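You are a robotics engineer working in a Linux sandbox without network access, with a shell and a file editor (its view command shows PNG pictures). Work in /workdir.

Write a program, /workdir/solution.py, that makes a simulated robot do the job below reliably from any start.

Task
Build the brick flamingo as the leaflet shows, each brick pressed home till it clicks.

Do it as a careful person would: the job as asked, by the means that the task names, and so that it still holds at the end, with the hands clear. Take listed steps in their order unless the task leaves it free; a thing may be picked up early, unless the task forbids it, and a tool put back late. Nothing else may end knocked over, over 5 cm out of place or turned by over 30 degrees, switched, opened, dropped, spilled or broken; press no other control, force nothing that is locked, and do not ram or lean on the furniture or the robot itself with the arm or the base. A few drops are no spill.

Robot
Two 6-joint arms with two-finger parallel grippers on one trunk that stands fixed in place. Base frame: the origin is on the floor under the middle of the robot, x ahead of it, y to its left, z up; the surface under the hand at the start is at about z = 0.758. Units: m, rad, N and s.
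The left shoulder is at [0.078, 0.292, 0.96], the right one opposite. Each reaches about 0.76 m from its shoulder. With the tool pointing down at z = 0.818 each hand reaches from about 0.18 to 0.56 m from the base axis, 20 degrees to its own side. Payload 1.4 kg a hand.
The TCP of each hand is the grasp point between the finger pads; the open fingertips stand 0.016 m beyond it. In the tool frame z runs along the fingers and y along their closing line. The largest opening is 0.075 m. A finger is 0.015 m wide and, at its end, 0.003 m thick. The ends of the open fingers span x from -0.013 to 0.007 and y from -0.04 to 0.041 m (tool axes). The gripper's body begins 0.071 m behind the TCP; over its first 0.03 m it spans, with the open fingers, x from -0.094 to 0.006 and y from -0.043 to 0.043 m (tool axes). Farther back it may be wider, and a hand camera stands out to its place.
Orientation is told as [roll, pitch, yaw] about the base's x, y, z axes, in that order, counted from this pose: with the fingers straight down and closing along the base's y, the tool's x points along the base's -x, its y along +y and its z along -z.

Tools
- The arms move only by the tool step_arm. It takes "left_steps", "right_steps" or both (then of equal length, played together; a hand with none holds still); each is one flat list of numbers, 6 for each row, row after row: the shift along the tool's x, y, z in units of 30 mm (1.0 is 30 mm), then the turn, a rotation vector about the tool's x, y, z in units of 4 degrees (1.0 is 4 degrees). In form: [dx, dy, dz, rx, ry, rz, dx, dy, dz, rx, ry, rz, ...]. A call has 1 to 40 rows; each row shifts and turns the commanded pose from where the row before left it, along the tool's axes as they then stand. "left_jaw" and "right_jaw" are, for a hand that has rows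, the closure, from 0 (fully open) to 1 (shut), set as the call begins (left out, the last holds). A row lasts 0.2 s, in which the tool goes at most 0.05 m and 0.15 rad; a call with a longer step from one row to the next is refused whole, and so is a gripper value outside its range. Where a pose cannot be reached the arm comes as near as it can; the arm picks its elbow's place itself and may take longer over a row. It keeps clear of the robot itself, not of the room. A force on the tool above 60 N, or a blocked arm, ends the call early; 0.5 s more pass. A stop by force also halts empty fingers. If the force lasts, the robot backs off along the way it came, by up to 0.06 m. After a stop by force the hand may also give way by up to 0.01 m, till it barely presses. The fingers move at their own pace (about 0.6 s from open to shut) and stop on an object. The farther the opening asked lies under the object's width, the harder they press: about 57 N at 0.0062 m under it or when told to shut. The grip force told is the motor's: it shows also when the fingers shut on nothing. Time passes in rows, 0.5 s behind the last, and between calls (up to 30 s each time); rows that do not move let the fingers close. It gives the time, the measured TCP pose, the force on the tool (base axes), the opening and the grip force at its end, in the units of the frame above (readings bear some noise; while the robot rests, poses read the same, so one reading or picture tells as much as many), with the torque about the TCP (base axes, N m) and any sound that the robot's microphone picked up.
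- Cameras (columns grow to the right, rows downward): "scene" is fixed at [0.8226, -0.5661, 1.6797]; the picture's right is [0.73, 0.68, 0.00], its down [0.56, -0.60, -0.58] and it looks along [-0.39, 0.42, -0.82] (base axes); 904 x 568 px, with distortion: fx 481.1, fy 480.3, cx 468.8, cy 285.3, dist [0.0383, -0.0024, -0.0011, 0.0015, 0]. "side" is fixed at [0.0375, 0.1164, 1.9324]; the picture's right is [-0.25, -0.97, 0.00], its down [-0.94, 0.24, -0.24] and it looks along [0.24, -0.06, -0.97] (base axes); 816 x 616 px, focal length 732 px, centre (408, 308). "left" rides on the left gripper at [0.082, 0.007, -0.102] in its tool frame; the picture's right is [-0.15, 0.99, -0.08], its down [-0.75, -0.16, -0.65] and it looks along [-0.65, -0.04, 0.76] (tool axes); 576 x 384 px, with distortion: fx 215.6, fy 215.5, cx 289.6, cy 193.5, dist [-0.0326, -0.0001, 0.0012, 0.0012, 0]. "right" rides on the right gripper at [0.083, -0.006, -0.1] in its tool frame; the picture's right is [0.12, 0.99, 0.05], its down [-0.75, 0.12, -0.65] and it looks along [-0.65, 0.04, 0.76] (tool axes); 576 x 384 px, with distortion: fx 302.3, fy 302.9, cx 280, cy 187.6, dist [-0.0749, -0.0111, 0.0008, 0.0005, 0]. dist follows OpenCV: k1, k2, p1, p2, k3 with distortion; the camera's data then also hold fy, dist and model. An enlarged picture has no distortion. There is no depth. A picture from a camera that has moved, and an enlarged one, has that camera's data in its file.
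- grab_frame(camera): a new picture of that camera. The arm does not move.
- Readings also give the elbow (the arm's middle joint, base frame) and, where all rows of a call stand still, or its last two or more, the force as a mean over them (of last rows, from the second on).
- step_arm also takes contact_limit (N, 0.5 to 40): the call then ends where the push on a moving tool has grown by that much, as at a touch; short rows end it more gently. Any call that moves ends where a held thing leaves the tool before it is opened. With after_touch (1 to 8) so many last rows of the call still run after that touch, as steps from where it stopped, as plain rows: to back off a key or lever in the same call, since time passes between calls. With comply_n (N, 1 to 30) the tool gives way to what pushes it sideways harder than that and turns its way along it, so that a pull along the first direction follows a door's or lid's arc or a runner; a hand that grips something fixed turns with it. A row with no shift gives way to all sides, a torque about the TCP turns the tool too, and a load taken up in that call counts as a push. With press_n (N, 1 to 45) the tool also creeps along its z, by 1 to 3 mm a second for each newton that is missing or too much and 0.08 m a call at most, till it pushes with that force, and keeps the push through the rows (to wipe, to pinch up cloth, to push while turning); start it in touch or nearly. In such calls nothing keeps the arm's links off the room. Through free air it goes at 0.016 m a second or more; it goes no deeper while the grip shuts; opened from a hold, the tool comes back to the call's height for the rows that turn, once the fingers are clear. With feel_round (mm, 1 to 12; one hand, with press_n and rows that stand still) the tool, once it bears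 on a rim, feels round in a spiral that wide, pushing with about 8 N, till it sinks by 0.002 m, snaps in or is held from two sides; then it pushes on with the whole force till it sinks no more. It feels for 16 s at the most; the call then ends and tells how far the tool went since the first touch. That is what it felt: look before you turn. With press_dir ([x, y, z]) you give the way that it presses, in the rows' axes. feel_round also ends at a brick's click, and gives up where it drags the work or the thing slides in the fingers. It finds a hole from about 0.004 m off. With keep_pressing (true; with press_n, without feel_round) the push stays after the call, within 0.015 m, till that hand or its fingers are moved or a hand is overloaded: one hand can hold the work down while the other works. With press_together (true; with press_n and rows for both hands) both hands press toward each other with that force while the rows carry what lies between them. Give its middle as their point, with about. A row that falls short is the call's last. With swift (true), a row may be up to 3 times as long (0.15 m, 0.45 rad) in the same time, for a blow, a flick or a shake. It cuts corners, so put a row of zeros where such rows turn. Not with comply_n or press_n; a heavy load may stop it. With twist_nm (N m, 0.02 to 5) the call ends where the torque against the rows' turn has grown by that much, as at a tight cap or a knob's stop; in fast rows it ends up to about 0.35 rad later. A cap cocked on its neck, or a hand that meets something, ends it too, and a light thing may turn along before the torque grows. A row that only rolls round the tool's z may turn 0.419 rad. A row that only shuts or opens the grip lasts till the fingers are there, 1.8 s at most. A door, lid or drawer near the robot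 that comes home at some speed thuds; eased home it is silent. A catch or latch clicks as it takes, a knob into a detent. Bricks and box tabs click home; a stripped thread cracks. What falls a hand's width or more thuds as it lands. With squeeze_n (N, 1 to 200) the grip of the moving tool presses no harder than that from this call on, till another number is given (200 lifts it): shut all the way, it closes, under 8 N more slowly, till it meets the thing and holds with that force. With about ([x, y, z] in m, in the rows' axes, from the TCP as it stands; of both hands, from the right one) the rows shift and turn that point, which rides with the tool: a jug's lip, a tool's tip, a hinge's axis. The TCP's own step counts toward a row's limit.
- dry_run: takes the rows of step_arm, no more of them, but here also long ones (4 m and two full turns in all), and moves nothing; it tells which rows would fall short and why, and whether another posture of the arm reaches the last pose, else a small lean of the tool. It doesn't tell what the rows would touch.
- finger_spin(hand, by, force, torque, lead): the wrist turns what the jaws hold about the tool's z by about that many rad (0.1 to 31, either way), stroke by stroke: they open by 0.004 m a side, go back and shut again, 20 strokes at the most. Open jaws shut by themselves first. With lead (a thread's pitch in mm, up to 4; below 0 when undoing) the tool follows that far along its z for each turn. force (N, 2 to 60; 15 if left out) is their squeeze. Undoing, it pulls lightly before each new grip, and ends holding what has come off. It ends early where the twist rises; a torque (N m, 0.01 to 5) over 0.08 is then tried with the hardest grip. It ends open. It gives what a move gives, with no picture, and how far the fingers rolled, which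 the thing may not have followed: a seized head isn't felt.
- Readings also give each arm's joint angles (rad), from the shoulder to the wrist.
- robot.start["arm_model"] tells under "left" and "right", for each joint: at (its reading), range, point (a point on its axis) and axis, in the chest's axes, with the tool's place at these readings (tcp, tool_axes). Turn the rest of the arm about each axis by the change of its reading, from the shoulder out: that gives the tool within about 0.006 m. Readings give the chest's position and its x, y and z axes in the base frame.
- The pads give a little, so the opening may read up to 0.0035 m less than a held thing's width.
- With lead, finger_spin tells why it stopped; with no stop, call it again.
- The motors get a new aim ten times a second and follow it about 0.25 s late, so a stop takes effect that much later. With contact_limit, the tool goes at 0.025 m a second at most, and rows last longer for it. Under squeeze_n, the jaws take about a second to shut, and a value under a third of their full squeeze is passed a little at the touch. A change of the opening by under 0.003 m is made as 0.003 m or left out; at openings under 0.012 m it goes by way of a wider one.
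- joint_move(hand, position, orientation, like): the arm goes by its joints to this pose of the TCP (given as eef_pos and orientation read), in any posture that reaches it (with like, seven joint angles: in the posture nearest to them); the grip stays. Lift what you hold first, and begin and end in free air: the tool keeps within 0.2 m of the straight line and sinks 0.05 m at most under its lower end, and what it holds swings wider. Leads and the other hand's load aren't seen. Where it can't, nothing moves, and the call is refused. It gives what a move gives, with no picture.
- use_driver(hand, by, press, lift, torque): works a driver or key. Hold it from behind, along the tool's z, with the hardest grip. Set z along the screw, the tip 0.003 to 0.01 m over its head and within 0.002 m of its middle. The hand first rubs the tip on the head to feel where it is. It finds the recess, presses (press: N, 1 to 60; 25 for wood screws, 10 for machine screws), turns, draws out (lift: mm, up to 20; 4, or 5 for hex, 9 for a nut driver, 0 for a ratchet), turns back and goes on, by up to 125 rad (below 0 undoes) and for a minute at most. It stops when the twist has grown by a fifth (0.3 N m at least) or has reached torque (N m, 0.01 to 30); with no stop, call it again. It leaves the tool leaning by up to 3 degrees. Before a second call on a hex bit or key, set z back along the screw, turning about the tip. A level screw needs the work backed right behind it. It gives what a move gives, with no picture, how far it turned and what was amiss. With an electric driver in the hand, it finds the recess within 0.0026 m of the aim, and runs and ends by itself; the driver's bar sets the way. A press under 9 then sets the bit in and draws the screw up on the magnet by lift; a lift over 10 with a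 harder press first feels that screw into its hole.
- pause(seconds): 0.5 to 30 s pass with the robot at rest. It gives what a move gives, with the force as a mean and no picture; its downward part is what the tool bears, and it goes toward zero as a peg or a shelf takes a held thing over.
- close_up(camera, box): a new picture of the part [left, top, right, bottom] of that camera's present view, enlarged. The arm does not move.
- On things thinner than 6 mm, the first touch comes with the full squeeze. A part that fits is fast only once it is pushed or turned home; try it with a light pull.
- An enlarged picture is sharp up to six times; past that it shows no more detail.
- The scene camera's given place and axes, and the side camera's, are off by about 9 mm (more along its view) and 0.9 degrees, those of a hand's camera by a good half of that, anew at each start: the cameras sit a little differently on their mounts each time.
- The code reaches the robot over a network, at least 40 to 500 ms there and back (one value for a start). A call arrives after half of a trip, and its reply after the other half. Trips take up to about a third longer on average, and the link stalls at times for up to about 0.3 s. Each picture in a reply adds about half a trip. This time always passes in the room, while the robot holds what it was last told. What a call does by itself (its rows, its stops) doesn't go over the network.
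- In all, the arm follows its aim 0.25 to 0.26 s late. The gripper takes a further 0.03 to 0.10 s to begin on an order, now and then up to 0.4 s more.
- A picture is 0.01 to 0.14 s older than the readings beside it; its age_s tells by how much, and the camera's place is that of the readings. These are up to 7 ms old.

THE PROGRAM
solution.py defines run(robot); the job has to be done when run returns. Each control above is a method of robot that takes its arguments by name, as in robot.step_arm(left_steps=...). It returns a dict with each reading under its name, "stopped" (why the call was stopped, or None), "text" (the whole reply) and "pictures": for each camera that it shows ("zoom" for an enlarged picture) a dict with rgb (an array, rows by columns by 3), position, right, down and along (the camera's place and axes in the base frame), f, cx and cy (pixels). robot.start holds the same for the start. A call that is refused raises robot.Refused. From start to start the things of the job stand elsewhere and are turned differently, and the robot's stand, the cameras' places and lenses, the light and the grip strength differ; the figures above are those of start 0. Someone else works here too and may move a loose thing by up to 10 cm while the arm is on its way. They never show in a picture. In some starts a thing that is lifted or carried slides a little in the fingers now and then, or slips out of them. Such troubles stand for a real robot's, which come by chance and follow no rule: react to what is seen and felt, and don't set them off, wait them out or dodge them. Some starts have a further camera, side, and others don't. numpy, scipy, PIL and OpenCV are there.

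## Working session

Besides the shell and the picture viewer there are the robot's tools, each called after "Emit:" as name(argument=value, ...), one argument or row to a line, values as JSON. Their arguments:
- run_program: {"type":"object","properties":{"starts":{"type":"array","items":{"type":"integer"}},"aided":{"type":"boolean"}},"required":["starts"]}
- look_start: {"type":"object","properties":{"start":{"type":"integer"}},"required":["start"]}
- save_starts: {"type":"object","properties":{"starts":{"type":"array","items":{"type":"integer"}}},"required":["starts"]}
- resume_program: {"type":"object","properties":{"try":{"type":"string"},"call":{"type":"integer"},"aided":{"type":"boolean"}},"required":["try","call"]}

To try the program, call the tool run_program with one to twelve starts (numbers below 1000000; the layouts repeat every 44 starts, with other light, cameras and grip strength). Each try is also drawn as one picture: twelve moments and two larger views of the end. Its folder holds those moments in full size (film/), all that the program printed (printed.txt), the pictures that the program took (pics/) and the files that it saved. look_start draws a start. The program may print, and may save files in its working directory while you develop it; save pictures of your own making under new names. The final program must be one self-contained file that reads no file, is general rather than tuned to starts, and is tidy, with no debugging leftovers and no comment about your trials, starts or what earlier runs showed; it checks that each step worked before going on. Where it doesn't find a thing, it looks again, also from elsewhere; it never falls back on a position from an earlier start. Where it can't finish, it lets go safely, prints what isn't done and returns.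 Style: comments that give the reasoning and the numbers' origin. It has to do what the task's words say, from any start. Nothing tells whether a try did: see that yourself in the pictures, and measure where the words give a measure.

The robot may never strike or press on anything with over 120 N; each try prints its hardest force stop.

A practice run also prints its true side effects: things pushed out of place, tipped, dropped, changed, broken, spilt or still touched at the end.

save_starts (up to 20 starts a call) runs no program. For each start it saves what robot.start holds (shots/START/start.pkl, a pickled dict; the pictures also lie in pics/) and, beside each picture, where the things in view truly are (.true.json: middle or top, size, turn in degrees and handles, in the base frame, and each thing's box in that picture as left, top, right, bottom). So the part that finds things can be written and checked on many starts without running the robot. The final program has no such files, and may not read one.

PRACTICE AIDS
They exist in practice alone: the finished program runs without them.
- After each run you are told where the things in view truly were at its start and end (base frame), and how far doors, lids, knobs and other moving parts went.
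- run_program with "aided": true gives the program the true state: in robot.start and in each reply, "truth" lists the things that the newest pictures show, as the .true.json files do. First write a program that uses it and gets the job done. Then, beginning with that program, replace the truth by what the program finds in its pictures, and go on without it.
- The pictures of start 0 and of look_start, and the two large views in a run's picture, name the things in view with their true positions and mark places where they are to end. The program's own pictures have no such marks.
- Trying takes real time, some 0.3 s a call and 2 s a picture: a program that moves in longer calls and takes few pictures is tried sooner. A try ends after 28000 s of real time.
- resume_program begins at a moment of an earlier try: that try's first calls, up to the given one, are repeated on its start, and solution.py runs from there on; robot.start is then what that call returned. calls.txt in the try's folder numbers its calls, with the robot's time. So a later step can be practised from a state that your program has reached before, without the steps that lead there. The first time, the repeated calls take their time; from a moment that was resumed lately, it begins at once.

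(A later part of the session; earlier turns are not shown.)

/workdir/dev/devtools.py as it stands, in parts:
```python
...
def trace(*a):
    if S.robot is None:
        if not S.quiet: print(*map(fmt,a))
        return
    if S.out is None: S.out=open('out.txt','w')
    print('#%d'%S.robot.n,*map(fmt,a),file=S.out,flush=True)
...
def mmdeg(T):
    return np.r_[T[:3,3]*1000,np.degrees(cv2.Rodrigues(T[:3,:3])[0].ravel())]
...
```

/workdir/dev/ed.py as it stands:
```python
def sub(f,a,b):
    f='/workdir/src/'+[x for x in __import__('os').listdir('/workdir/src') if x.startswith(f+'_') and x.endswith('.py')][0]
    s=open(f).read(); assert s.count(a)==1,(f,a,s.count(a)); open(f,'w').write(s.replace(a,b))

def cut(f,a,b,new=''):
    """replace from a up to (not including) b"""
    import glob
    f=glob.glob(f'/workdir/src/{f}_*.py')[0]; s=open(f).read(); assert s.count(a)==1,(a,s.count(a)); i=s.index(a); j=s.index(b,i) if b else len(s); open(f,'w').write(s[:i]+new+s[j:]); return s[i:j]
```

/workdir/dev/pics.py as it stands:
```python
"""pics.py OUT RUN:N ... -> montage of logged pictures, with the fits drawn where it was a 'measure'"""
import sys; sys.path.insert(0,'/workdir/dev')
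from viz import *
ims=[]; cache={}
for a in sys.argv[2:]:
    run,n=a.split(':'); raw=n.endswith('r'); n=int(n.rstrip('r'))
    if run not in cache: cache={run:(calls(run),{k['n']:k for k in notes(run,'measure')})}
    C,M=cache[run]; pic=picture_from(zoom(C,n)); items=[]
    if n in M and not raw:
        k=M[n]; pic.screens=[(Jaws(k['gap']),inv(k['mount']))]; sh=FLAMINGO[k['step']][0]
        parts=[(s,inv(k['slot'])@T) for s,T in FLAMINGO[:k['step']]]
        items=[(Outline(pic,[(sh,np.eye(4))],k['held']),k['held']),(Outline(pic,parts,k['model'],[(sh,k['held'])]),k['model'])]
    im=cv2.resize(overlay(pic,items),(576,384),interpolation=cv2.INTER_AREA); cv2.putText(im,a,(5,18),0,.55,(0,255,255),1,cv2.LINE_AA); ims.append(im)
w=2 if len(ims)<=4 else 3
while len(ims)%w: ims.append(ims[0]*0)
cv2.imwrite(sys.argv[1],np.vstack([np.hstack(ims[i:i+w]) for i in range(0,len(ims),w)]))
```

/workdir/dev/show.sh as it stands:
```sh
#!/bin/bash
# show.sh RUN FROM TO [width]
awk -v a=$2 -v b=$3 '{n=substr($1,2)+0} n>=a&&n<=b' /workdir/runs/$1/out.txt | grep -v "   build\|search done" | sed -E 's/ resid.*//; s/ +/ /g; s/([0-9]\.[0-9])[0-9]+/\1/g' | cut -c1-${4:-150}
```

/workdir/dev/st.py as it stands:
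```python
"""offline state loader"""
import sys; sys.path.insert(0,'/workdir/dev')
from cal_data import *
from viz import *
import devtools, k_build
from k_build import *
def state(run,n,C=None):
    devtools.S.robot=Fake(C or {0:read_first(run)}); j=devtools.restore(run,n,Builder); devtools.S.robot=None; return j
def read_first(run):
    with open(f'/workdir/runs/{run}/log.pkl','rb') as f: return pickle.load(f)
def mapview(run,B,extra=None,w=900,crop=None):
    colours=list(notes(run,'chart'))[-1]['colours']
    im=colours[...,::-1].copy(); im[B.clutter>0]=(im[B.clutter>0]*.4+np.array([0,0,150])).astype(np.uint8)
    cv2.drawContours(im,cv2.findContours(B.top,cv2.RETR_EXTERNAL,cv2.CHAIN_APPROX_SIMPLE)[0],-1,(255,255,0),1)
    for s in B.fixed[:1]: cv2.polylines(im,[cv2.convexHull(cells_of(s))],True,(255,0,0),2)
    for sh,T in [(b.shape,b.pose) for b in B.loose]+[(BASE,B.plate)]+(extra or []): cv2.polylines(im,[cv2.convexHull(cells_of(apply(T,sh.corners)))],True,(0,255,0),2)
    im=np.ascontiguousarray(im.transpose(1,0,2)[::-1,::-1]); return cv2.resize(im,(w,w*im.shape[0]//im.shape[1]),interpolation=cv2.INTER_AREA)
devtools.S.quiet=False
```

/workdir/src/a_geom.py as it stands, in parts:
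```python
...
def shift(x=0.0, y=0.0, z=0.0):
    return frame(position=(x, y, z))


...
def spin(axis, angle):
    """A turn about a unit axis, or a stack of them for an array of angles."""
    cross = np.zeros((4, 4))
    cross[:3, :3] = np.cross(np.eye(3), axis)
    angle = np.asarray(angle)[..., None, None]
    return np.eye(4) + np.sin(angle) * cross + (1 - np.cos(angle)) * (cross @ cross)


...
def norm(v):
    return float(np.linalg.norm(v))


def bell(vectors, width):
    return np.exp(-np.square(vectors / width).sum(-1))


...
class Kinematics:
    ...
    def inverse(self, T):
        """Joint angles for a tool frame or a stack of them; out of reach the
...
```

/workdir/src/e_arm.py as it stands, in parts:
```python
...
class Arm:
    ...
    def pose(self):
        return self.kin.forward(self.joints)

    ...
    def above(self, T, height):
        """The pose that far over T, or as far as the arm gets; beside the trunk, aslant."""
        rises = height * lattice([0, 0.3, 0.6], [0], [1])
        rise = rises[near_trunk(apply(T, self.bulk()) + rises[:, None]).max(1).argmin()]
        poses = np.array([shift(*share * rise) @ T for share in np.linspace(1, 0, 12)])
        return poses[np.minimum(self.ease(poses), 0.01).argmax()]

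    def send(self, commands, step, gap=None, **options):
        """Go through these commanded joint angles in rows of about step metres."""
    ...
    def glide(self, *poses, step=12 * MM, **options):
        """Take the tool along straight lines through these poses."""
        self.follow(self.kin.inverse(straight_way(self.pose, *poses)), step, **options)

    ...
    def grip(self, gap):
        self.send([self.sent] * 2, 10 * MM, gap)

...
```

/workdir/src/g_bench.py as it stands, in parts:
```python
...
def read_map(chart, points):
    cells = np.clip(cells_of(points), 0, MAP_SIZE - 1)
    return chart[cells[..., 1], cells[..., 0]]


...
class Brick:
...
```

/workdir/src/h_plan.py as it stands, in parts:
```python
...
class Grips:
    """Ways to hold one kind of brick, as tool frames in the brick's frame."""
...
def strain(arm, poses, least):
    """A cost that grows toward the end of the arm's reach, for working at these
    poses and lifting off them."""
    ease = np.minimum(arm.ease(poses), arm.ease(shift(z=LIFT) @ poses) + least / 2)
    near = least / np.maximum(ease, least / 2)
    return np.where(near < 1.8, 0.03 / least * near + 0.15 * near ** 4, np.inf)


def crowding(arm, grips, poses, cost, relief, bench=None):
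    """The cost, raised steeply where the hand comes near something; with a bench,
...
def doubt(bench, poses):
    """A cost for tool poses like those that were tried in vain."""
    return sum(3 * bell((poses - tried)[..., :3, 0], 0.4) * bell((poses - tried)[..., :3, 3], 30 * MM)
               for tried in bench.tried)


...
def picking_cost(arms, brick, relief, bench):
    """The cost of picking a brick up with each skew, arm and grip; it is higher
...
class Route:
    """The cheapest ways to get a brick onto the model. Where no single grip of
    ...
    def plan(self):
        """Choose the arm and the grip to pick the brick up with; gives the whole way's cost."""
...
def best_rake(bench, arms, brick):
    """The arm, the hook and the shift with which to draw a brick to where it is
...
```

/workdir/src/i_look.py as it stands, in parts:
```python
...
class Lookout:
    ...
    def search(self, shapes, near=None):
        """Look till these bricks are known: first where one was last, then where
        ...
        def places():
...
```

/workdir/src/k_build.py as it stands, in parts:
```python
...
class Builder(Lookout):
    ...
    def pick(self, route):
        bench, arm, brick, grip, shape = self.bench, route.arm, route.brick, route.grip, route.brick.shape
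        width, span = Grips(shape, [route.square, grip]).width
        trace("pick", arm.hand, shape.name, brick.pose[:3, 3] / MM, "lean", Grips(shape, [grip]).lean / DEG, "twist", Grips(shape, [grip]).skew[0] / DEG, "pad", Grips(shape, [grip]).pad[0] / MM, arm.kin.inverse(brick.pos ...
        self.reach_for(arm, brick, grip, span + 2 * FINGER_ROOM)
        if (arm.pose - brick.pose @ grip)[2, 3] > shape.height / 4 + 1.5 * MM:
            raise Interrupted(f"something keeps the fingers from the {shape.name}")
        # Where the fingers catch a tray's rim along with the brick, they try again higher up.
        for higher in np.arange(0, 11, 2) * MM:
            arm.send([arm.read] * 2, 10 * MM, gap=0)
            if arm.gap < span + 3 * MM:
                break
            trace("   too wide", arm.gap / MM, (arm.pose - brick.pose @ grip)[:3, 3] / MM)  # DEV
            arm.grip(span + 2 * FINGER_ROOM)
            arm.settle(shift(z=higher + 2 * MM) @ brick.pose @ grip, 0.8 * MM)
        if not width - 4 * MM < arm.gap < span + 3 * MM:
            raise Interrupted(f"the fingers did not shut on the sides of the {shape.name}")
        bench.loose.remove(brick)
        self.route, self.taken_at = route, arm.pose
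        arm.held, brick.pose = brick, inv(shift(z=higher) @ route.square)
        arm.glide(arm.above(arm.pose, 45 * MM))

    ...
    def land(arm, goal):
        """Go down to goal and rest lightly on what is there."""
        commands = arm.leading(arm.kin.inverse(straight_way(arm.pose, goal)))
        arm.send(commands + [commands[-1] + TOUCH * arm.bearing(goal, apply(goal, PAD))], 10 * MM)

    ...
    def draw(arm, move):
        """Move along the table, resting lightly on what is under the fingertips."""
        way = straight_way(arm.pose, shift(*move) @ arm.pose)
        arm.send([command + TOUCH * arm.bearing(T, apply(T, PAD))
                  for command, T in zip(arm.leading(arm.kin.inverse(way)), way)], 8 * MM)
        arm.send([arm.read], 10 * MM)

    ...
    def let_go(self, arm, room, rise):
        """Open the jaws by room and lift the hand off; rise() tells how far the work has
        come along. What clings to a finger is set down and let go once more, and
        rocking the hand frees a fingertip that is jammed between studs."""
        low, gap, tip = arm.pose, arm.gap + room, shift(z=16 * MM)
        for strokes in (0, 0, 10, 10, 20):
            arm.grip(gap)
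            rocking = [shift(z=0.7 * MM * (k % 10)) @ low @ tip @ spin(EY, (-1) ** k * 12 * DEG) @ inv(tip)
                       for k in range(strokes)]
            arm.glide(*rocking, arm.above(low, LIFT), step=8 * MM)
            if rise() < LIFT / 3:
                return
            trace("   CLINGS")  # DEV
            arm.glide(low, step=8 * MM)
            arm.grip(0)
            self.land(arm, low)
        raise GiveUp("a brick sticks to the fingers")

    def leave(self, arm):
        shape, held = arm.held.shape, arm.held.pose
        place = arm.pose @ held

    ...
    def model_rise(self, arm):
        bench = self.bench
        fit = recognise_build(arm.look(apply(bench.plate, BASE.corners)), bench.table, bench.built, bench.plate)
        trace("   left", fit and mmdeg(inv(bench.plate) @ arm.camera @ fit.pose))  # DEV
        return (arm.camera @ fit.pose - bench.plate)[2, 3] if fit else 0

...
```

```bash
cd /workdir && cat src/h_plan.py | sed '/^def plate_grips/,/^def stud_touches/d; /^def best_slide/,/^    return moves/d'
```

```text
from g_bench import *


# ----------------------------------------------------------------------------
# Choosing grips, places to put a brick down, paths and viewpoints
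# ----------------------------------------------------------------------------

PAD = np.array([-2, 0, 8]) * MM       # middle of the part of a pad that lies on a brick
FINGER_ROOM = 7 * MM                  # the open fingers stand this far off a brick's sides
RAKE_GAP = 40 * MM                    # from this opening on, the gripper's racks are drawn in
STUD_GAP = 13 * MM                    # at this one the fingertips stand on two neighbouring studs
LIFT = 32 * MM                        # clears a neighbouring brick and its studs
HOVER = 8 * MM                        # a brick this far over its place is just clear of the studs
EASY_REACH = 0.44                     # from an arm's axis; beyond it the hand begins to lean
# Choices are weighed in one measure, in which an extra putting down and picking up costs:
REGRIP = 2.5


class Grips:
    """Ways to hold one kind of brick, as tool frames in the brick's frame."""

    def __init__(self, shape, frames, width=None):
        self.shape, self.frames = shape, np.asarray(frames)
        across = np.abs(self.frames[:, :2, 1])
        square = np.linalg.norm(across, axis=1) if shape.form == "round" else across.max(1)
        self.skew = np.arccos(np.minimum(square, 1)).round(3)          # between the pads and the sides
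        # A pad is about 30 mm long at a brick's top.
        self.width = (2 * shape.half[across.argmax(1)] + 30 * MM * np.tan(self.skew)).round(3)
        if width:
            self.width[:] = width
        self.lean = np.arccos(np.clip(-self.frames[:, 2, 2], -1, 1))
        self.pad = apply(self.frames, [PAD])[:, 0]

    def askew(self, twist, cant):
        """The same grips, turned about the upright and tipped toward one finger."""
        return Grips(self.shape, [shift(*pad) @ spin(EZ, twist) @ spin(np.cross(T[:3, 1], EZ), cant) @ shift(*-pad) @ T
                                  for T, pad in zip(self.frames, self.pad)])


def leaning_hand(lean, tip):
    """The tool leaning toward its camera, with its pads over the origin and
    the lowest corner of its fingers at the height tip."""
    T = spin(EY, -lean) @ FINGERS_DOWN @ shift(*-PAD)
    return shift(z=tip - apply(T, np.array(Finger.OUTLINE[2:5]) * MM)[:, 2].min()) @ T


def all_grips(shape):
    """The hand leans to reach far out or high up, or to keep clear of something."""
    headings = {"round": range(0, 360, 15), "slope": (0, 180), "box": (0, 90, 180, 270)}[shape.form]
    # Any lower, a fingertip would jam between the green plate and the next studs.
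    tips = {GREEN_PLATE: (3,), PINK_PLATE: (1.5,)}.get(shape, (5, 8.5, 12))
    hands = [leaning_hand(lean * DEG, tip * MM) for lean in (-38, -30, -20, -10, 0, 10, 20, 30, 38, 45, 51)
             for tip in tips]
    middle = shift(x=-3 * MM * (shape.form == "slope"))
    frames = []
    for heading in headings:
        length, width = shape.half[::-1] if heading % 180 else shape.half
        if 2 * width < WIDEST - 8 * MM:
            frames += [middle @ spin(EZ, heading * DEG) @ shift(x=along * MM) @ hand for hand in hands
                       for along in (-32, -16, -8, 0, 8, 16, 32) if not along or abs(along * MM) < length - 14 * MM]
    return Grips(shape, frames)


GRIPS = {shape: all_grips(shape) for shape in SHAPES[1:]}
# Where the hand can't get square to a brick, it comes askew and rights the brick as it shuts.
SKEWS = np.array([(0, 0), (0, -15), (0, 15), (-14, 0), (14, 0), (-28, 0), (28, 0)]) * DEG
SKEWED = {shape: [grips.askew(*skew) for skew in SKEWS[:1 if shape.form == "round" else None]]
          for shape, grips in GRIPS.items()}


def like_turns(shape):
    """The turns of a brick that make no difference to gripping it."""
    return spin(EZ, np.arange(0, 360, 15) * DEG) if shape.form == "round" else shape.turns


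def at_best_turn(shape, costs):
    """For each of a brick's grips, the least cost among those that differ from it by such a turn."""
    count = len(like_turns(shape))
    return np.tile(np.reshape(costs, (len(costs), count, -1)).min(1), count)


def strain(arm, poses, least):
    """A cost that grows toward the end of the arm's reach, for working at these
    poses and lifting off them."""
    ease = np.minimum(arm.ease(poses), arm.ease(shift(z=LIFT) @ poses) + least / 2)
    near = least / np.maximum(ease, least / 2)
    return np.where(near < 1.8, 0.03 / least * near + 0.15 * near ** 4, np.inf)


def crowding(arm, grips, poses, cost, relief, bench=None):
    """The cost, raised steeply where the hand comes near something; with a bench,
    also where it comes down on clutter, whose height is only a guess."""
    # Beside a thin plate the fingertips have to go down between the studs.
    margin = 4.5 * MM if grips.shape.height == BRICK_HEIGHT else -2.5 * MM
    for width in np.unique(grips.width):
        chosen = np.isfinite(cost) & (grips.width == width)
        placed = apply(poses[chosen], arm.hull(width - 2 * MM, width + 2 * FINGER_ROOM + 3 * MM))
        lack = np.maximum(margin + read_map(relief, placed) - placed[..., 2], 9 * MM * near_trunk(placed)).max(-1)
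        cost[chosen] += np.where(lack < 8 * MM, (lack / (1.7 * MM)) ** 2, np.inf)
        if bench:
            depth = (bench.table + CLUTTER_HEIGHT - placed[..., 2]) * read_map(bench.clutter, placed)
            cost[chosen] += np.clip(depth.max(-1) / (3 * MM), 0, 3)
    return cost


def doubt(bench, poses):
    """A cost for tool poses like those that were tried in vain."""
    return sum(3 * bell((poses - tried)[..., :3, 0], 0.4) * bell((poses - tried)[..., :3, 3], 30 * MM)
               for tried in bench.tried)


def taking_cost(arm, grips, T, relief, bench):
    """For each grip, the cost of picking a brick up at T, or of putting it down there."""
    poses = shift(z=max(bench.table - T[2, 3], 0)) @ T @ grips.frames
    cost = strain(arm, poses, 0.02) + (grips.lean / (35 * DEG)) ** 2 + doubt(bench, poses)
    cost += np.linalg.norm(grips.pad[:, :2], axis=1) / (60 * MM) + grips.pad[:, 2] / (25 * MM)
    return crowding(arm, grips, poses, cost, relief, bench)


def approach_height(T):
    """A hand that leans toward its camera has to be higher for that to look down on the brick."""
    return 50 * MM + 60 * MM * np.maximum(-T[..., 2, 0], 0)


def picking_cost(arms, brick, relief, bench):
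    """The cost of picking a brick up with each skew, arm and grip; it is higher
    where the camera can't see the brick."""
    costs = []
    for grips, arm in itertools.product(SKEWED[brick.shape], arms):
        poses = brick.pose @ grips.frames
        eyes = (poses @ arm.mount)[:, :3, 3] + np.outer(approach_height(poses), EZ)
        costs.append(taking_cost(arm, grips, brick.pose, relief, bench) + 5.5 * np.sqrt(grips.skew / (14 * DEG))
                     + 5 * hidden(relief, eyes, brick.pose[:3, 3]))
    return np.reshape(costs, (-1, len(arms), len(costs[0])))


def seat_of(step):
    """The middle of the studs that carry this step's brick, on the plate."""
    shape, slot = FLAMINGO[step]
    studs = np.vstack([apply(T, np.insert(part.studs.centres, 2, part.height, 1)) for part, T in FLAMINGO[:step]])
    return studs[(np.abs(apply(inv(slot), studs)) < np.r_[shape.half, MM]).all(1)].mean(0)


def fitting_cost(arm, grips, step, bench, relief):
    """For each of the brick's like turns and each grip, the cost of pressing it
    on: best with an upright hand right over the studs."""
    shape, slot = FLAMINGO[step]
    slots = slot @ shape.turns
    poses = (bench.plate @ slots)[:, None] @ grips.frames
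    off = np.linalg.norm((apply(slots, grips.pad) - seat_of(step))[..., :2], axis=-1)
    cost = 4 * strain(arm, poses, 0.08) + (grips.lean / (16 * DEG)) ** 2 + (off / (8 * MM)) ** 2 + doubt(bench, poses)
    cost[:, (grips.lean > 35 * DEG) | (grips.skew > 5 * DEG)] = np.inf
    # Past the brick, the camera has to see the model close under it.
    corners = np.vstack([apply(T, part.corners) for part, T in FLAMINGO[:step]])
    for way, index in np.argwhere(np.isfinite(cost)):
        below = apply(inv(slots[way]), corners)
        seen = ~shape.body.hides(below - HOVER * EZ, (grips.frames[index] @ arm.mount)[:3, 3])
        cost[way, index] += (min(below[seen, 2].max(initial=-60 * MM), 0) / (25 * MM)) ** 2
    return crowding(arm, grips, poses, cost, relief)


def free_spots(bench, shape, room, most=28):
    """Frames at which a brick could be put down, spread over the table, and a
    cost for each that grows as things stand nearer."""
    places = lattice(np.arange(0.15, 0.62, 0.012), np.arange(-0.6, 0.6, 0.012), [bench.table])
    # Near the middle both arms reach, so those places come first.
    worth = np.minimum(read_map(room, places), shape.reach + 30 * MM) - 0.06 * np.abs(places[:, 1])
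    worth -= 0.03 * places[:, 0]
    chosen = []
    for place in places[np.argsort(-worth)]:
        if len(chosen) < most and read_map(room, place) > shape.half.min() + 10 * MM \
                and all(norm(place - other) > 0.035 + 0.15 * abs(place[1]) for other in chosen):
            chosen.append(place)
    yaws = [0] if shape.form == "round" else np.arange(0, 360 / shape.symmetry, 30) * DEG
    spots = np.array([shift(*place) @ spin(EZ, yaw) for place in chosen for yaw in yaws]).reshape(-1, 4, 4)
    gap = read_map(room, apply(spots, shape.sole)).min(-1)
    return spots[gap > 10 * MM], 15 * MM / gap[gap > 10 * MM]


class Route:
    """The cheapest ways to get a brick onto the model. Where no single grip of
    one arm suits both ends, the brick is put down and taken anew on the way."""

    def __init__(self, bench, arms, brick):
        self.bench, self.arms, self.brick = bench, arms, brick
        self.renew()

    def renew(self):
        self.relief, self.spots = self.bench.relief(without=[self.brick]), None

    def plan_stops(self):
        """For each free spot, the cost of going on from there with one or two grips."""
        bench, grips = self.bench, GRIPS[self.brick.shape]
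        self.spots, tight = free_spots(bench, grips.shape, bench.free_room(self.relief))
        handling = np.stack([self.handling(arm, grips, self.relief) for arm in self.arms], 1)
        finish = np.array([self.fitting(arm, grips).min(0) for arm in self.arms])
        for _ in range(2):
            self.onward = REGRIP + tight + (handling + finish).min((1, 2))
            stopping = (handling + self.onward[:, None, None]).min(0, initial=np.inf)
            finish = np.minimum(finish, at_best_turn(grips.shape, stopping))

    def handling(self, arm, grips, relief):
        costs = [taking_cost(arm, grips, spot, relief, self.bench) for spot in self.spots]
        return np.reshape(costs, (-1, len(grips.frames)))

    def fitting(self, arm, grips):
        shallow = np.maximum(grips.pad[:, 2] - BRICK_HEIGHT - 2 * MM, 0)      # held by its very top
        return fitting_cost(arm, grips, len(self.bench.built), self.bench, self.relief) + (shallow / (0.7 * MM)) ** 2

    def stopping(self, arm, grips):
        """For each spot and grip, the cost of putting the brick down there and going on."""
        if self.spots is None:
            self.plan_stops()
        return self.handling(arm, grips, self.relief) + self.onward[:, None]

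    def plan(self):
        """Choose the arm and the grip to pick the brick up with; gives the whole way's cost."""
        grips, taking = GRIPS[self.brick.shape], picking_cost(self.arms, self.brick, self.relief, self.bench)
        finish = np.array([self.fitting(arm, grips).min(0) for arm in self.arms])
        if (taking + finish).min() >= taking.min() + finish.min() + REGRIP + 1.5:
            stopping = [self.stopping(arm, grips).min(0, initial=np.inf) for arm in self.arms]
            finish = np.minimum(finish, at_best_turn(grips.shape, stopping))
        skew, which, index = cheapest(taking + finish)
        self.arm, self.square, self.grip = self.arms[which], grips.frames[index], SKEWED[grips.shape][skew].frames[index]
        return (taking + finish).min()


class Clearing(Route):
    """The ways to move a brick to where it can still be reached later, when the
    table will look like the future relief."""

    def __init__(self, bench, arms, brick, future):
        super().__init__(bench, arms, brick)
        self.future = future

    def fitting(self, arm, grips):
        return np.full((1, len(grips.frames)), np.inf)

    def plan_stops(self):
        grips, relief = GRIPS[self.brick.shape], np.maximum(self.relief, self.future)
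        self.spots, tight = free_spots(self.bench, grips.shape, self.bench.free_room(relief))
        self.onward = 2 * tight + np.hstack([self.handling(arm, grips, relief) for arm in self.arms]).min(1)


def walled_in(bench, arms):
    """Clearings for the bricks that will be hard to get at once the model has grown."""
    for brick in list(bench.loose):
        last_use = max(step for step, (shape, _) in enumerate(FLAMINGO) if shape is brick.shape)
        if norm((brick.pose - bench.plate)[:3, 3]) < 0.25 and last_use > len(bench.built):
            now, later = (bench.relief([brick], parts=parts) for parts in (bench.built, FLAMINGO[:last_use]))
            if picking_cost(arms, brick, later, bench).min() > picking_cost(arms, brick, now, bench).min() + REGRIP + 2:
                yield Clearing(bench, arms, brick, later)




def rakes(shape):
    """Ways to hook one fingertip between a brick's studs. Tipped toward that
    finger, the hand can lean more, and so reach farther, than for a grip."""
    hook = shift(*shape.studs.centres.mean(0), shape.height + MM)
    frames = [hook @ spin(EZ, heading * DEG) @ spin(EX, side * cant * DEG) @ FINGERS_DOWN
              @ shift(0, side * (RAKE_GAP / 2 + 3 * MM), -16 * MM)
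              for heading in range(0, 360, 10) for side in (1, -1) for cant in (20, 35, 50, 58, 64, 69)]
    return Grips(shape, frames, RAKE_GAP - 2 * FINGER_ROOM)


def best_rake(bench, arms, brick):
    """The arm, the hook and the shift with which to draw a brick to where it is
    easier to grip; None if that isn't worth the trouble."""
    relief = bench.relief([brick])

    def trouble(T):
        misses = sum(norm((tried - T)[:3, 3]) < 45 * MM for tried in bench.tried)
        return picking_cost(arms, Brick(brick.shape, T), relief, bench).min() + 3 * misses

    best, hooks = (trouble(brick.pose) - 2 * REGRIP, None), rakes(brick.shape)
    costs = np.array([taking_cost(arm, hooks, brick.pose, relief, bench) for arm in arms])
    which, index = cheapest(costs)
    arm, hook, room = arms[which], hooks.frames[index], bench.free_room(relief)
    for heading in spin(EZ, np.arange(0, 360, 20) * DEG):
        way = np.array([shift(*length * heading[:3, 0]) @ brick.pose for length in np.arange(1, 14) * 0.01])
        along = Grips(brick.shape, inv(brick.pose) @ way @ hook, hooks.width[0])
        cost = np.maximum.accumulate(np.maximum(taking_cost(arm, along, brick.pose, relief, bench), costs.min()))
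        cost += np.cumsum(read_map(room, apply(way, brick.shape.sole)).min(1) < 2 * MM)
        # Drawn by its top, a brick tips over unless its sole reaches well ahead of the studs.
        ahead = brick.shape.studs.centres.mean(0) + 14 * MM * (inv(brick.pose) @ heading)[:2, 0]
        cost += 30 * (np.abs(ahead) > brick.shape.half).any()
        for T, so_far in zip(way[3::3], cost[3::3]):
            if so_far < best[0]:
                best = min(best, (so_far + trouble(T), (arm, hook, (T - brick.pose)[:3, 3])), key=lambda option: option[0])
    return best[1]


    """Ways to hold the fingertips 3 mm over the pair of studs that far along a brick."""
    frames = [shift(along) @ spin(EZ, heading * DEG) @ shift(aside * MM) @ leaning_hand(lean * DEG, shape.studs.top + 3 * MM)
              for heading in range(0, 360, 180 if len(shape.studs.centres) == 2 else 90)
              for lean in range(-30, 31, 10) for aside in (0, 3, 6)]
    return Grips(shape, frames, STUD_GAP)


def best_path(bench, arm, goal, gap):
    """Joint angles to go through for the tool to get to goal. Paths stay low
    and over the table, so that a brick that slips out neither tumbles nor is lost."""
    points, tight, wide = arm.bulk(gap), bench.relief(), bench.relief(margin=18 * MM)
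    ends, limits = (arm.pose, goal), arm.kin.limits.T + arm.offsets + [[0.04], [-0.04]]
    limits[0, 2] = 20 * DEG - arm.kin.fore_angle

    def bypass(T, height, inward):
        move = -inward * unit((T[:3, 3] - arm.kin.base) * [1, 1, 0]) + max(height - T[2, 3], 0) * EZ
        q = arm.kin.inverse(shift(*move) @ T)
        return np.clip(q, *limits) if move.any() else q

    best = np.inf, None
    for detour in sorted(lattice([0, 0.03, 0.07, 0.12, 0.17, 0.22], *[[0, 0.06, 0.14]] * 2), key=sum):
        if 6 * detour.sum() > best[0]:
            break
        height = min(T[2, 3] for T in ends) + detour[0]
        path = [arm.joints, *(bypass(T, height, inward) for T, inward in zip(ends, detour[1:])), arm.kin.inverse(goal)]
        poses = arm.kin.forward(np.vstack([np.linspace(a, b, int(np.abs(b - a) @ [20, 20, 20, 10, 10, 5]) + 2)[1:]
                                           for a, b in zip(path, path[1:])]))
        cost = 6 * detour.sum() + 30 * np.sum(clearance(tight, poses, points) < 3 * MM)
        cost += np.sum(np.clip(1 - clearance(wide, poses, points) / (18 * MM), 0, 1))
        cost += 30 * np.sum(near_trunk(apply(poses, points)).max(1) ** 2)
        if arm.held:
            cost += 0.1 * np.sum(read_map(bench.top, poses[:, :3, 3]) == 0)
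        best = min(best, (cost, path), key=lambda option: option[0])
    if best[0] > 20: trace("   tight path", best[0])  # DEV
    return [b for a, b in zip(best[1], best[1][1:]) if np.abs(b - a).max() > 1e-6]


# Camera frames (in the tool's axes) round a target: bearing, elevation, distance, twist.
VIEW_PLAN = lattice(np.arange(-60, 61, 30) * DEG, np.array([38, 50, 62, 75, 88, 100]) * DEG,
                    [0.21, 0.27, 0.34, 0.42, 0.5, 0.6], np.array([-60, 0, 60]) * DEG)
VIEWS = np.array([spin(EZ, bearing) @ spin(EY, elevation - np.pi / 2) @ shift(z=distance) @ spin(EZ, twist)
                  @ spin(EY, CLEAR_VIEW) @ FINGERS_DOWN for bearing, elevation, distance, twist in VIEW_PLAN])


def viewpoints(bench, arm, target, distance):
    """Tool poses from which the hand's camera sees the target, best first: from
    about that distance, steeply, and without a long way to go."""
    outward = target - arm.kin.base
    poses = shift(*target) @ spin(EZ, np.arctan2(outward[1], outward[0])) @ VIEWS @ shift(*-arm.mount[:3, 3])
    _, elevation, far, twist = VIEW_PLAN.T
    cost = (np.log(far / distance) / 0.35) ** 2 + ((elevation - 70 * DEG) / (22 * DEG)) ** 2 + np.abs(twist) / 2
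    cost += np.abs(arm.kin.inverse(poses) - arm.joints).sum(1) / 4
    points = arm.bulk(WIDEST)
    usable = (arm.ease(poses) > 0.06) & (clearance(bench.relief(margin=20 * MM), poses, points) > 25 * MM)
    usable &= ~near_trunk(apply(poses, points)).any(1)
    cost += 5 * hidden(bench.relief(), (poses @ arm.mount)[:, :3, 3], target)
    # Taller things, which aren't mapped, stand toward the table's ends.
    _, y, z = np.moveaxis(apply(poses, points), -1, 0)
    cost += (np.minimum(np.abs(y) - 0.45, bench.table + 0.26 - z).max(1).clip(0) / (25 * MM)) ** 2
    return poses[usable][np.argsort(cost[usable])]


def unlike(arm, poses, count):
    """The first of the poses, and then those whose postures differ the most."""
    postures, chosen = arm.kin.inverse(poses), [0]
    while len(chosen) < min(count, len(poses)):
        chosen.append(np.linalg.norm(postures[:, None] - postures[chosen], axis=2).min(1).argmax())
    return poses[chosen[:len(poses)]]
```

```bash
cd /workdir && grep -a -A8 "pick.*pink 2x2 plate" runs/0*_start21/out.txt | grep -aE "pick|INTER|wide" | cut -c1-200; cat > /tmp/t.py <<'E'
import sys; sys.path.insert(0,'/workdir/dev')
from st import *
run='036_start109'
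j=state(run,721); B=j.bench
im=mapview(run,B,w=1280); cv2.imwrite('/tmp/p.png',im)
brick=[b for b in B.loose if b.shape is PINK_PLATE][0]
r=Route(B,j.arms,brick); 
c=picking_cost(j.arms,brick,r.relief,B)
np.set_printoptions(linewidth=200,precision=1,suppress=True)
print(c[0,1].reshape(4,-1)); 
g=GRIPS[PINK_PLATE]; arm=j.arms[1]; poses=brick.pose@g.frames
print(strain(arm,poses,0.02).reshape(4,-1))
print(crowding(arm,g,poses,np.zeros(len(poses)),r.relief).reshape(4,-1))
print((crowding(arm,g,poses,np.zeros(len(poses)),r.relief,B)).reshape(4,-1))
print(c.min(2))
E
python3 /tmp/t.py
```

```text
#749 pick right pink 2x2 plate [513 -361 759] lean [10] twist 0 pad [0.00 0.00 11] [-0.14 0.94 -0.32 -0.58 -0.17 -1.80]
#757 INTERRUPTED something keeps the fingers from the pink 2x2 plate
#759 pick right pink 2x2 plate [515 -363 759] lean [20] twist 0 pad [0.00 0.00 9.98] [-0.33 0.94 -0.18 -0.77 0.35 -1.62]
#767 INTERRUPTED something keeps the fingers from the pink 2x2 plate
#769 pick right pink 2x2 plate [515 -361 759] lean [30] twist 0 pad [0.00 -0.00 13] [-0.22 0.89 -0.19 -0.78 0.52 1.39]
#777 INTERRUPTED something keeps the fingers from the pink 2x2 plate
#779 pick right pink 2x2 plate [515 -362 759] lean [10] twist 0 pad [0.00 0.00 11] [-0.14 0.95 -0.34 -0.57 -0.17 -1.81]
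#787 INTERRUPTED something keeps the fingers from the pink 2x2 plate
#789 pick right pink 2x2 plate [515 -362 759] lean [30] twist 0 pad [0.00 0.00 13] [-0.09 0.68 0.23 -1.42 -0.14 -0.25]
[[inf inf inf inf inf inf inf inf inf 5.2 5.7]
 [inf inf inf inf inf inf inf 4.3 4.8 5.3 5.8]
 [inf inf inf inf inf inf inf inf inf inf inf]
 [4.6 4.2 3.8 3.5 3.5 3.6 inf inf inf inf inf]]
[[inf inf inf inf 0.2 0.1 0.1 0.  0.  0.  0. ]
 [inf inf 0.2 0.1 0.1 0.1 0.1 0.1 0.1 0.1 0.1]
 [inf inf inf inf inf inf inf inf inf inf inf]
 [0.1 0.1 0.1 0.1 0.1 0.1 0.1 0.3 inf inf inf]]
[[inf inf inf inf inf inf inf inf inf 0.  0. ]
 [inf inf inf inf inf inf inf 0.  0.  0.  0. ]
 [0.  0.  0.  0.3 inf inf inf inf inf inf inf]
 [0.  0.  0.  0.  0.  0.  inf inf inf inf inf]]
[[inf inf inf inf inf inf inf inf inf 3.  3. ]
 [inf inf inf inf inf inf inf 3.  3.  3.  3. ]
 [3.  3.  3.  3.3 inf inf inf inf inf inf inf]
 [3.  3.  3.  3.  3.  3.  inf inf inf inf inf]]
[[ inf  3.5]
 [ inf 14.9]
 [ inf 14.2]
 [ inf  9.2]
 [ inf  9. ]
 [ inf 12.1]
 [ inf 11.2]]
```

View /tmp/p.png

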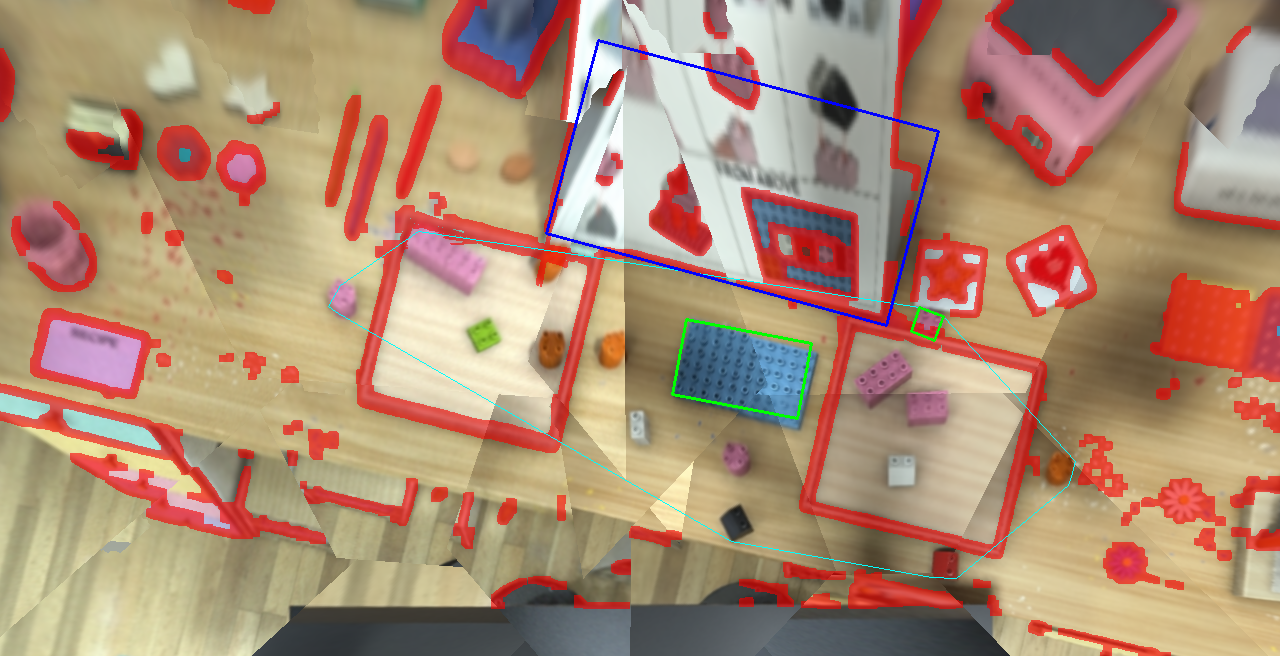

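```bash
cd /workdir && python3 - <<'E'
import re,glob,numpy as np
rows=[]
for f in glob.glob('runs/03[016]*/out.txt'):
    L=open(f,errors='ignore').read().split('\n')
    for i,l in enumerate(L):
        m=re.match(r'#(\d+)\s+press (\d+)\s*(click)?',l)
        if m and 'measure' in L[i+1]:
            off=[float(x) for x in re.search(r'off \[([^\]]*)\]',L[i+1]).group(1).split()]
            pop='pop' in L[i-1] or 'again' in L[i-1]
            rows.append((int(m.group(2)),bool(m.group(3)),pop,off[2]))
R=np.array(rows,float)
for F in (12,26,40,47):
  for c in (0,1):
    for p in (0,1):
        z=R[(R[:,0]==F)&(R[:,1]==c)&(R[:,2]==p),3]
        if len(z): print(F,'click',c,'pop',p,len(z),np.percentile(z,[5,25,50,75,95]).round(1))
E
dev/show.sh 036_start47 340 352 150;  dev/show.sh 036_start47 398 408 150; dev/show.sh 036_start47 426 436 150;  dev/show.sh 036_start47 455 463 150
```

```text
12 click 0 pop 0 323 [0.  2.4 3.2 4.3 4.9]
12 click 0 pop 1 1 [3.3 3.3 3.3 3.3 3.3]
12 click 1 pop 0 288 [-0.4 -0.1  0.1  0.2  0.6]
12 click 1 pop 1 6 [-0.1  0.   0.1  0.2  2.5]
26 click 0 pop 0 176 [-0.1  2.6  3.9  4.4  5.1]
26 click 1 pop 0 137 [-0.4 -0.1  0.1  0.2  0.5]
26 click 1 pop 1 5 [-1.  -0.8 -0.6  0.3  0.4]
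40 click 0 pop 0 50 [-1.3 -0.1  1.5  3.2  3.5]
40 click 1 pop 0 60 [-0.9 -0.2  0.   0.3  1.1]
40 click 1 pop 1 5 [-0.9 -0.5  0.   0.7  3. ]
47 click 0 pop 0 11 [-1.   1.2  3.1  3.4  3.6]
47 click 1 pop 0 1 [-0.1 -0.1 -0.1 -0.1 -0.1]
#340 landed
#341 measure 0.9 0.8 off [-0.8 -0.2 4.2 0.0 0.0 -0.0] slip [0.0 0.0 0.0] place [-0.0 0.0 0.0 0.1] F 3.3
#342 press 12 
#343 measure 0.8 0.8 off [-0.8 -0.2 1.3 -0.1 0.6 -0.1] slip [0.0 0.0 -0.0] place [-0.2 0.4 0.1 -0.0] F 0.2
#344 press 26 
#345 measure 0.8 0.8 off [-0.8 -0.1 1.2 -0.1 0.2 -0.1] slip [-0.0 -0.0 0.0] place [0.0 -0.2 -0.1 -0.0] F 2.6
#346 HEARD click, pop, pop
#346 push again
#347 press 40 click
#348 measure 0.8 0.8 off [-0.8 -0.1 0.7 -0.1 0.0 -0.1] slip [0.0 0.0 -0.0] place [0.3 0.0 0.1 0.0] F 0
#352 left [0.3 -1.1 1.0 -0.0 -0.1 0.0]
#352 BUILT 7
#352 -- state, built 7 t 805 cpu 58.5
#352 slide plan 0.4 [0.0 0.0 0.0] 0.4 4.3 0
#352 plan (7.2)
#352 pick right pink 2x4 brick [627 -221 757] lean [30] twist 0 pad [0.0 0.0 16] [0.1 1.1 -0.5 -0.9 -0.3 -0.6]
#398 measure 0.8 0.8 off [-1.3 1.2 6.8 0.0 -0.3 -0.0] slip [-0.0 -0.0 0.0] place [0.1 0.3 0.1 0.0] F -0.9
#398 hover 3 miss 2.1 [-2.0 0.7 4.1 -0.0 0.0 -0.0]
#400 measure 0.8 0.8 off [0.2 0.2 7.5 0.1 -0.3 -0.1] slip [0.0 0.0 0.0] place [1.0 -0.1 -0.0 0.0] F -0.4
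#400 hover 4 miss 0.7 [-0.6 -0.3 4.1 0.0 0.0 -0.2]
#401 landed
#402 measure 0.8 0.8 off [-0.0 -0.1 4.1 0.0 0.1 -0.0] slip [0.0 0.0 0.0] place [-0.0 0.3 -0.3 -0.1] F 1.4
#403 press 12 click
#404 measure 0.7 0.8 off [-0.2 -0.1 0.7 -0.1 0.9 -0.0] slip [-0.0 -0.0 -0.0] place [0.5 -0.6 0.4 -0.0] F 1.5
#408 left [0.5 -0.9 0.6 0.0 -0.2 0.0]
#408 BUILT 8
#408 -- state, built 8 t 922 cpu 65.4
#408 slide plan 0.4 [0.0 0.0 0.0] 0.4 5.0 0
#408 plan (1.1)
#408 pick left pink round brick [310 -10 758] lean [0.0] twist 0 pad [0.0 0.0 16] [-0.7 0.7 0.0 -0.7 0.0 1.0]
#427 measure 0.8 0.7 off [-1.4 -0.1 8.4 -0.1 0.5 0.0] slip [0.0 0.0 -0.0] place [0.0 -0.1 -0.1 -0.0] F 1.2
#427 hover 2 miss 0.5 [-0.4 0.3 4.1 -0.0 -0.0 -0.0]
#428 landed
#429 measure 0.7 0.7 off [-0.1 -0.4 3.8 -0.1 -0.1 -0.1] slip [-0.0 0.0 0.0] place [0.0 0.4 -0.4 0.1] F 2.2
#430 HEARD click, click
#430 press 12 click
#431 measure 0.7 0.7 off [-0.0 -0.2 0.3 -0.3 -0.3 -0.2] slip [0.0 0.0 0.0] place [-0.1 -0.3 0.3 0.0] F 3.5
#435 left [0.8 -0.5 0.8 0.2 -0.0 0.0]
#435 BUILT 9
#435 -- state, built 9 t 990 cpu 69.1
#435 slide plan 0.4 [0.0 0.0 0.0] 0.4 5.2 0
#435 plan (1.8)
#435 pick left red slope [459 -3.7 756] lean [10] twist 0 pad [-3.0 0.0 14] [-0.6 1.1 -0.6 -0.6 -0.1 -0.6]
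#455 measure 0.8 0.8 off [0.8 0.1 6.2 0.0 -0.2 0.1] slip [-0.0 -0.0 -0.0] place [0.0 -0.0 -0.5 0.0] F 1.1
#455 hover 1 miss 0.5 [0.4 -0.3 4.1 0.0 0.0 0.0]
#456 landed
#457 measure 0.7 0.8 off [0.4 0.2 2.9 -0.0 0.1 0.1] slip [0.0 0.0 -0.0] place [-0.1 -1.0 -0.1 -0.3] F 2.5
#458 press 12 click
#459 measure 0.7 0.8 off [0.5 0.2 -0.6 0.2 0.6 0.3] slip [-0.0 -0.0 -0.0] place [-0.3 1.1 -0.0 -0.2] F 4.1
#463 left [-0.5 1.1 0.4 0.3 0.2 0.0]
#463 BUILT 10
#463 -- state, built 10 t 1060 cpu 73.7
#463 slide plan 0.4 [0.0 0.0 0.0] 0.4 4.7 0
#463 plan (1.2)
#463 pick left pink round brick [404 336 765] lean [0.0] twist 0 pad [0.0 0.0 16] [0.2 0.5 0.3 -0.8 -0.0 1.1]
```

```bash
cd /workdir && python3 - <<'E'
import sys; sys.path.insert(0,'/workdir/dev')
from ed import *
sub('k','''            arm.grip(0)
            trace("   pinched", arm.gap / MM, mmdeg(inv(goal) @ arm.pose))  # DEV
            self.draw(arm, move)
            arm.grip(arm.gap + 4 * MM)
            bench.plate = shift(*move) @ bench.plate
        arm.glide(arm.above(arm.pose, LIFT), step=8 * MM)
''','''            # Shut any farther, fingertips that have landed on top of the studs would wedge between two.
            arm.grip(grips.width[index] - 4 * MM)
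            trace("   pinched", arm.gap / MM, mmdeg(inv(goal) @ arm.pose))  # DEV
            self.draw(arm, move)
            bench.plate = shift(*move) @ bench.plate
        self.let_go(arm, gap - arm.gap, lambda: self.model_rise(arm))
''')
sub('k','''            arm.grip(0)
            self.land(arm, low)
''','''            arm.grip(gap - room - 6 * MM)
            self.land(arm, low)
''')
sub('k','''        # Where the fingers catch a tray's rim along with the brick, they try again higher up.
        for higher in np.arange(0, 11, 2) * MM:
            arm.send([arm.read] * 2, 10 * MM, gap=0)
            if arm.gap < span + 3 * MM:
                break
''','''        # Where the fingers catch a tray's rim along with a tall brick, they try again higher up.
        for higher in np.arange(0, 11, 2) * MM:
            arm.send([arm.read] * 2, 10 * MM, gap=0)
            if arm.gap < span + 3 * MM or higher > shape.height - 10 * MM:
                break
''')
cut('h','def doubt(bench, poses):','def taking_cost','''def doubt(bench, poses):
    """A cost for tool poses like those that were tried in vain: with the camera
    on the same side, or with the fingers at the same places."""
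    return sum(3 * bell((poses - tried)[..., :3, 3], 30 * MM)
               * (bell((poses - tried)[..., :3, 0], 0.4) + bell(np.cross(poses[..., :3, 1], tried[:3, 1]), 0.4))
               for tried in bench.tried)


''')
sub('h','cost += np.cumsum(read_map(room','cost += 3 * np.cumsum(read_map(room')
E
grep -n "def bell" -A3 src/*.py; cat > /tmp/t.py <<'E'
import sys; sys.path.insert(0,'/workdir/dev')
from st import *
run='036_start109'
for n in (731,761):
    j=state(run,n); B=j.bench
    bs=[b for b in B.loose if b.shape is PINK_PLATE]
    if not bs: B.loose.append(Brick(PINK_PLATE,shift(.543,-.336,.761)@spin(EZ,-59*DEG))); bs=B.loose[-1:]
    r=Route(B,j.arms,bs[0]); print(r.plan(), r.arm.hand, r.arm.kin.inverse(bs[0].pose@r.grip), Grips(PINK_PLATE,[r.grip]).lean/DEG); k=best_rake(B,j.arms,bs[0]); print(k and k[2])
E
python3 /tmp/t.py
```

```text
src/a_geom.py:66:def bell(vectors, width):
src/a_geom.py-67-    return np.exp(-np.square(vectors / width).sum(-1))
src/a_geom.py-68-
src/a_geom.py-69-
9.53094989412209 right [-0.26  0.92 -0.22 -0.72  0.17 -1.66] [10.]
None
21.71230033312957 right [-0.24  0.88 -0.08 -1.08  0.74  1.16] [45.]
None
```

```bash
cd /workdir && grep -aE "slipped out|thud|not seen in|has turned" runs/*/out.txt | cut -c1-120; python3 - <<'E'
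import re,glob,numpy as np
for f in sorted(glob.glob('runs/03[016]*/out.txt')):
    L=open(f,errors='ignore').read().split('\n'); out=[]
    for i,l in enumerate(L):
        m=re.match(r'#(\d+)\s+hold ([\d.]+) \[([^\]]*)\]',l)
        if m:
            v=np.array(m.group(3).split(),float)
            if np.linalg.norm(v[:3])>5 or abs(v[3:5]).max()>8: out.append(f"{m.group(1)}:{np.linalg.norm(v[:3]):.0f}mm/{abs(v[3:5]).max():.0f}")
    if out: print(f[5:17],' '.join(out))
E
```

```text
runs/024_start3/out.txt:#234 INTERRUPTED the orange round brick is not seen in the fingers
runs/024_start3/out.txt:#236 INTERRUPTED the orange round brick is not seen in the fingers
runs/024_start3/out.txt:#238 INTERRUPTED the orange round brick is not seen in the fingers
runs/024_start3/out.txt:#240 INTERRUPTED the orange round brick is not seen in the fingers
runs/031_start101/out.txt:#628    HEARD thud, thud
runs/031_start92/out.txt:#487    HEARD thud
runs/036_start109/out.txt:#759 INTERRUPTED the pink 2x2 plate slipped out
runs/036_start109/out.txt:#1004    HEARD thud
030_start1/o 690:6mm/1
030_start10/ 452:7mm/1
030_start23/ 310:7mm/12
030_start5/o 299:3mm/12
030_start70/ 422:6mm/2
031_start101 248:5mm/1
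031_start104 379:8mm/1
031_start105 299:4mm/15
031_start31/ 445:7mm/6
031_start47/ 336:3mm/13 353:5mm/1
031_start92/ 622:6mm/0
036_start105 501:4mm/14
036_start107 428:6mm/1 636:4mm/13
036_start111 297:4mm/14 374:9mm/0
036_start112 298:44mm/8 301:32mm/2 303:13mm/9 393:8mm/1
036_start47/ 301:5mm/14 540:6mm/1 639:9mm/2
```

```bash
cd /workdir && dev/show.sh 036_start112 283 322 150; dev/show.sh 031_start92 466 500 130; python3 dev/pics.py /tmp/p.png 036_start112:296 036_start112:298 036_start112:301 036_start112:303
```

```text
#283 again pink 2x6 brick 0.8 True [-14 -2.6 12] 0.4 ((pink 2x6 brick 380)) 380
#283 INTERRUPTED the pink 2x6 brick has moved
#285 -- state, built 5 t 622 cpu 43.9
#285 plan (8.6)
#285 pick left pink 2x6 brick [563 179 767] lean [30] twist 0 pad [32 -0.0 13] [-0.0 1.3 -1.0 -0.3 -0.5 1.5]
#287 again pink 2x6 brick 0.7 True [0.8 0.9 2.1] 0.9 ((pink 2x6 brick 287)) 287
#289 down 0.6 [1.0 -0.0 -1.2] [-1.8 0.3 3.0]
#293 settled [-0.7 -1.0 -2.7]
#296 hold 0.6 [0.0 -0.4 3.0 -0.0 -0.5 0.6] 31
#296 deliver [inf inf] 8.7
#296 put left pink 2x6 brick [354 -84 753] -120
#298 hold 0.5 [44 1.0 -2.6 2.5 8.4 -0.4] 31
#299 landed [7.6 -0.0 13 -0.0 -1.3 -0.5]
#299 INTERRUPTED something lies where the brick was to be put down
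#300 -- state, built 5 t 658 cpu 48.3
#301 hold 0.4 [-32 -0.5 0.7 -1.5 -0.0 -0.1] 31
#301 deliver [inf inf] 15.9
#301 put left pink 2x6 brick [498 204 753] 60
#303 hold 0.9 [-12 -0.5 -4.7 -0.3 -8.6 0.3] 31
#304 landed [-2.3 1.5 3.9 0.5 -0.3 -0.2]
#308 left brick 0.8 [-0.0 -0.1 0.9 0.1 -0.1 -0.1]
#308 -- state, built 5 t 689 cpu 52.4
#308 plan (5.7)
#308 pick left pink 2x6 brick [495 203 756] lean [0.0] twist 0 pad [0.0 0.0 13] [-0.1 1.0 -0.4 -0.5 0.0 1.1]
#310 again pink 2x6 brick 0.9 True [-5.9 -1.0 3.0] 0.4 ((pink 2x6 brick 347)) 347
#312 down 0.8 [1.3 -2.1 -0.6] [-2.4 0.9 2.0]
#315 settled [0.0 0.4 -0.6]
#318 hold 0.8 [1.0 0.1 0.5 0.4 -0.0 -0.2] 30.7
#318 deliver [inf inf] 5.1
#318 put left pink 2x6 brick [342 60 753] -90
#320 hold 0.8 [0.0 0.0 0.0 0.0 0.0 0.1] 30.7
#321 landed [-1.2 -2.1 -0.2 -0.4 0.3 -0.0]
#470 again orange round brick 0.0 False [0.6 15 -19] 9.0 () -78
#470 -- state, built 4 t 722 cpu 72.3
#487 HEARD thud
```

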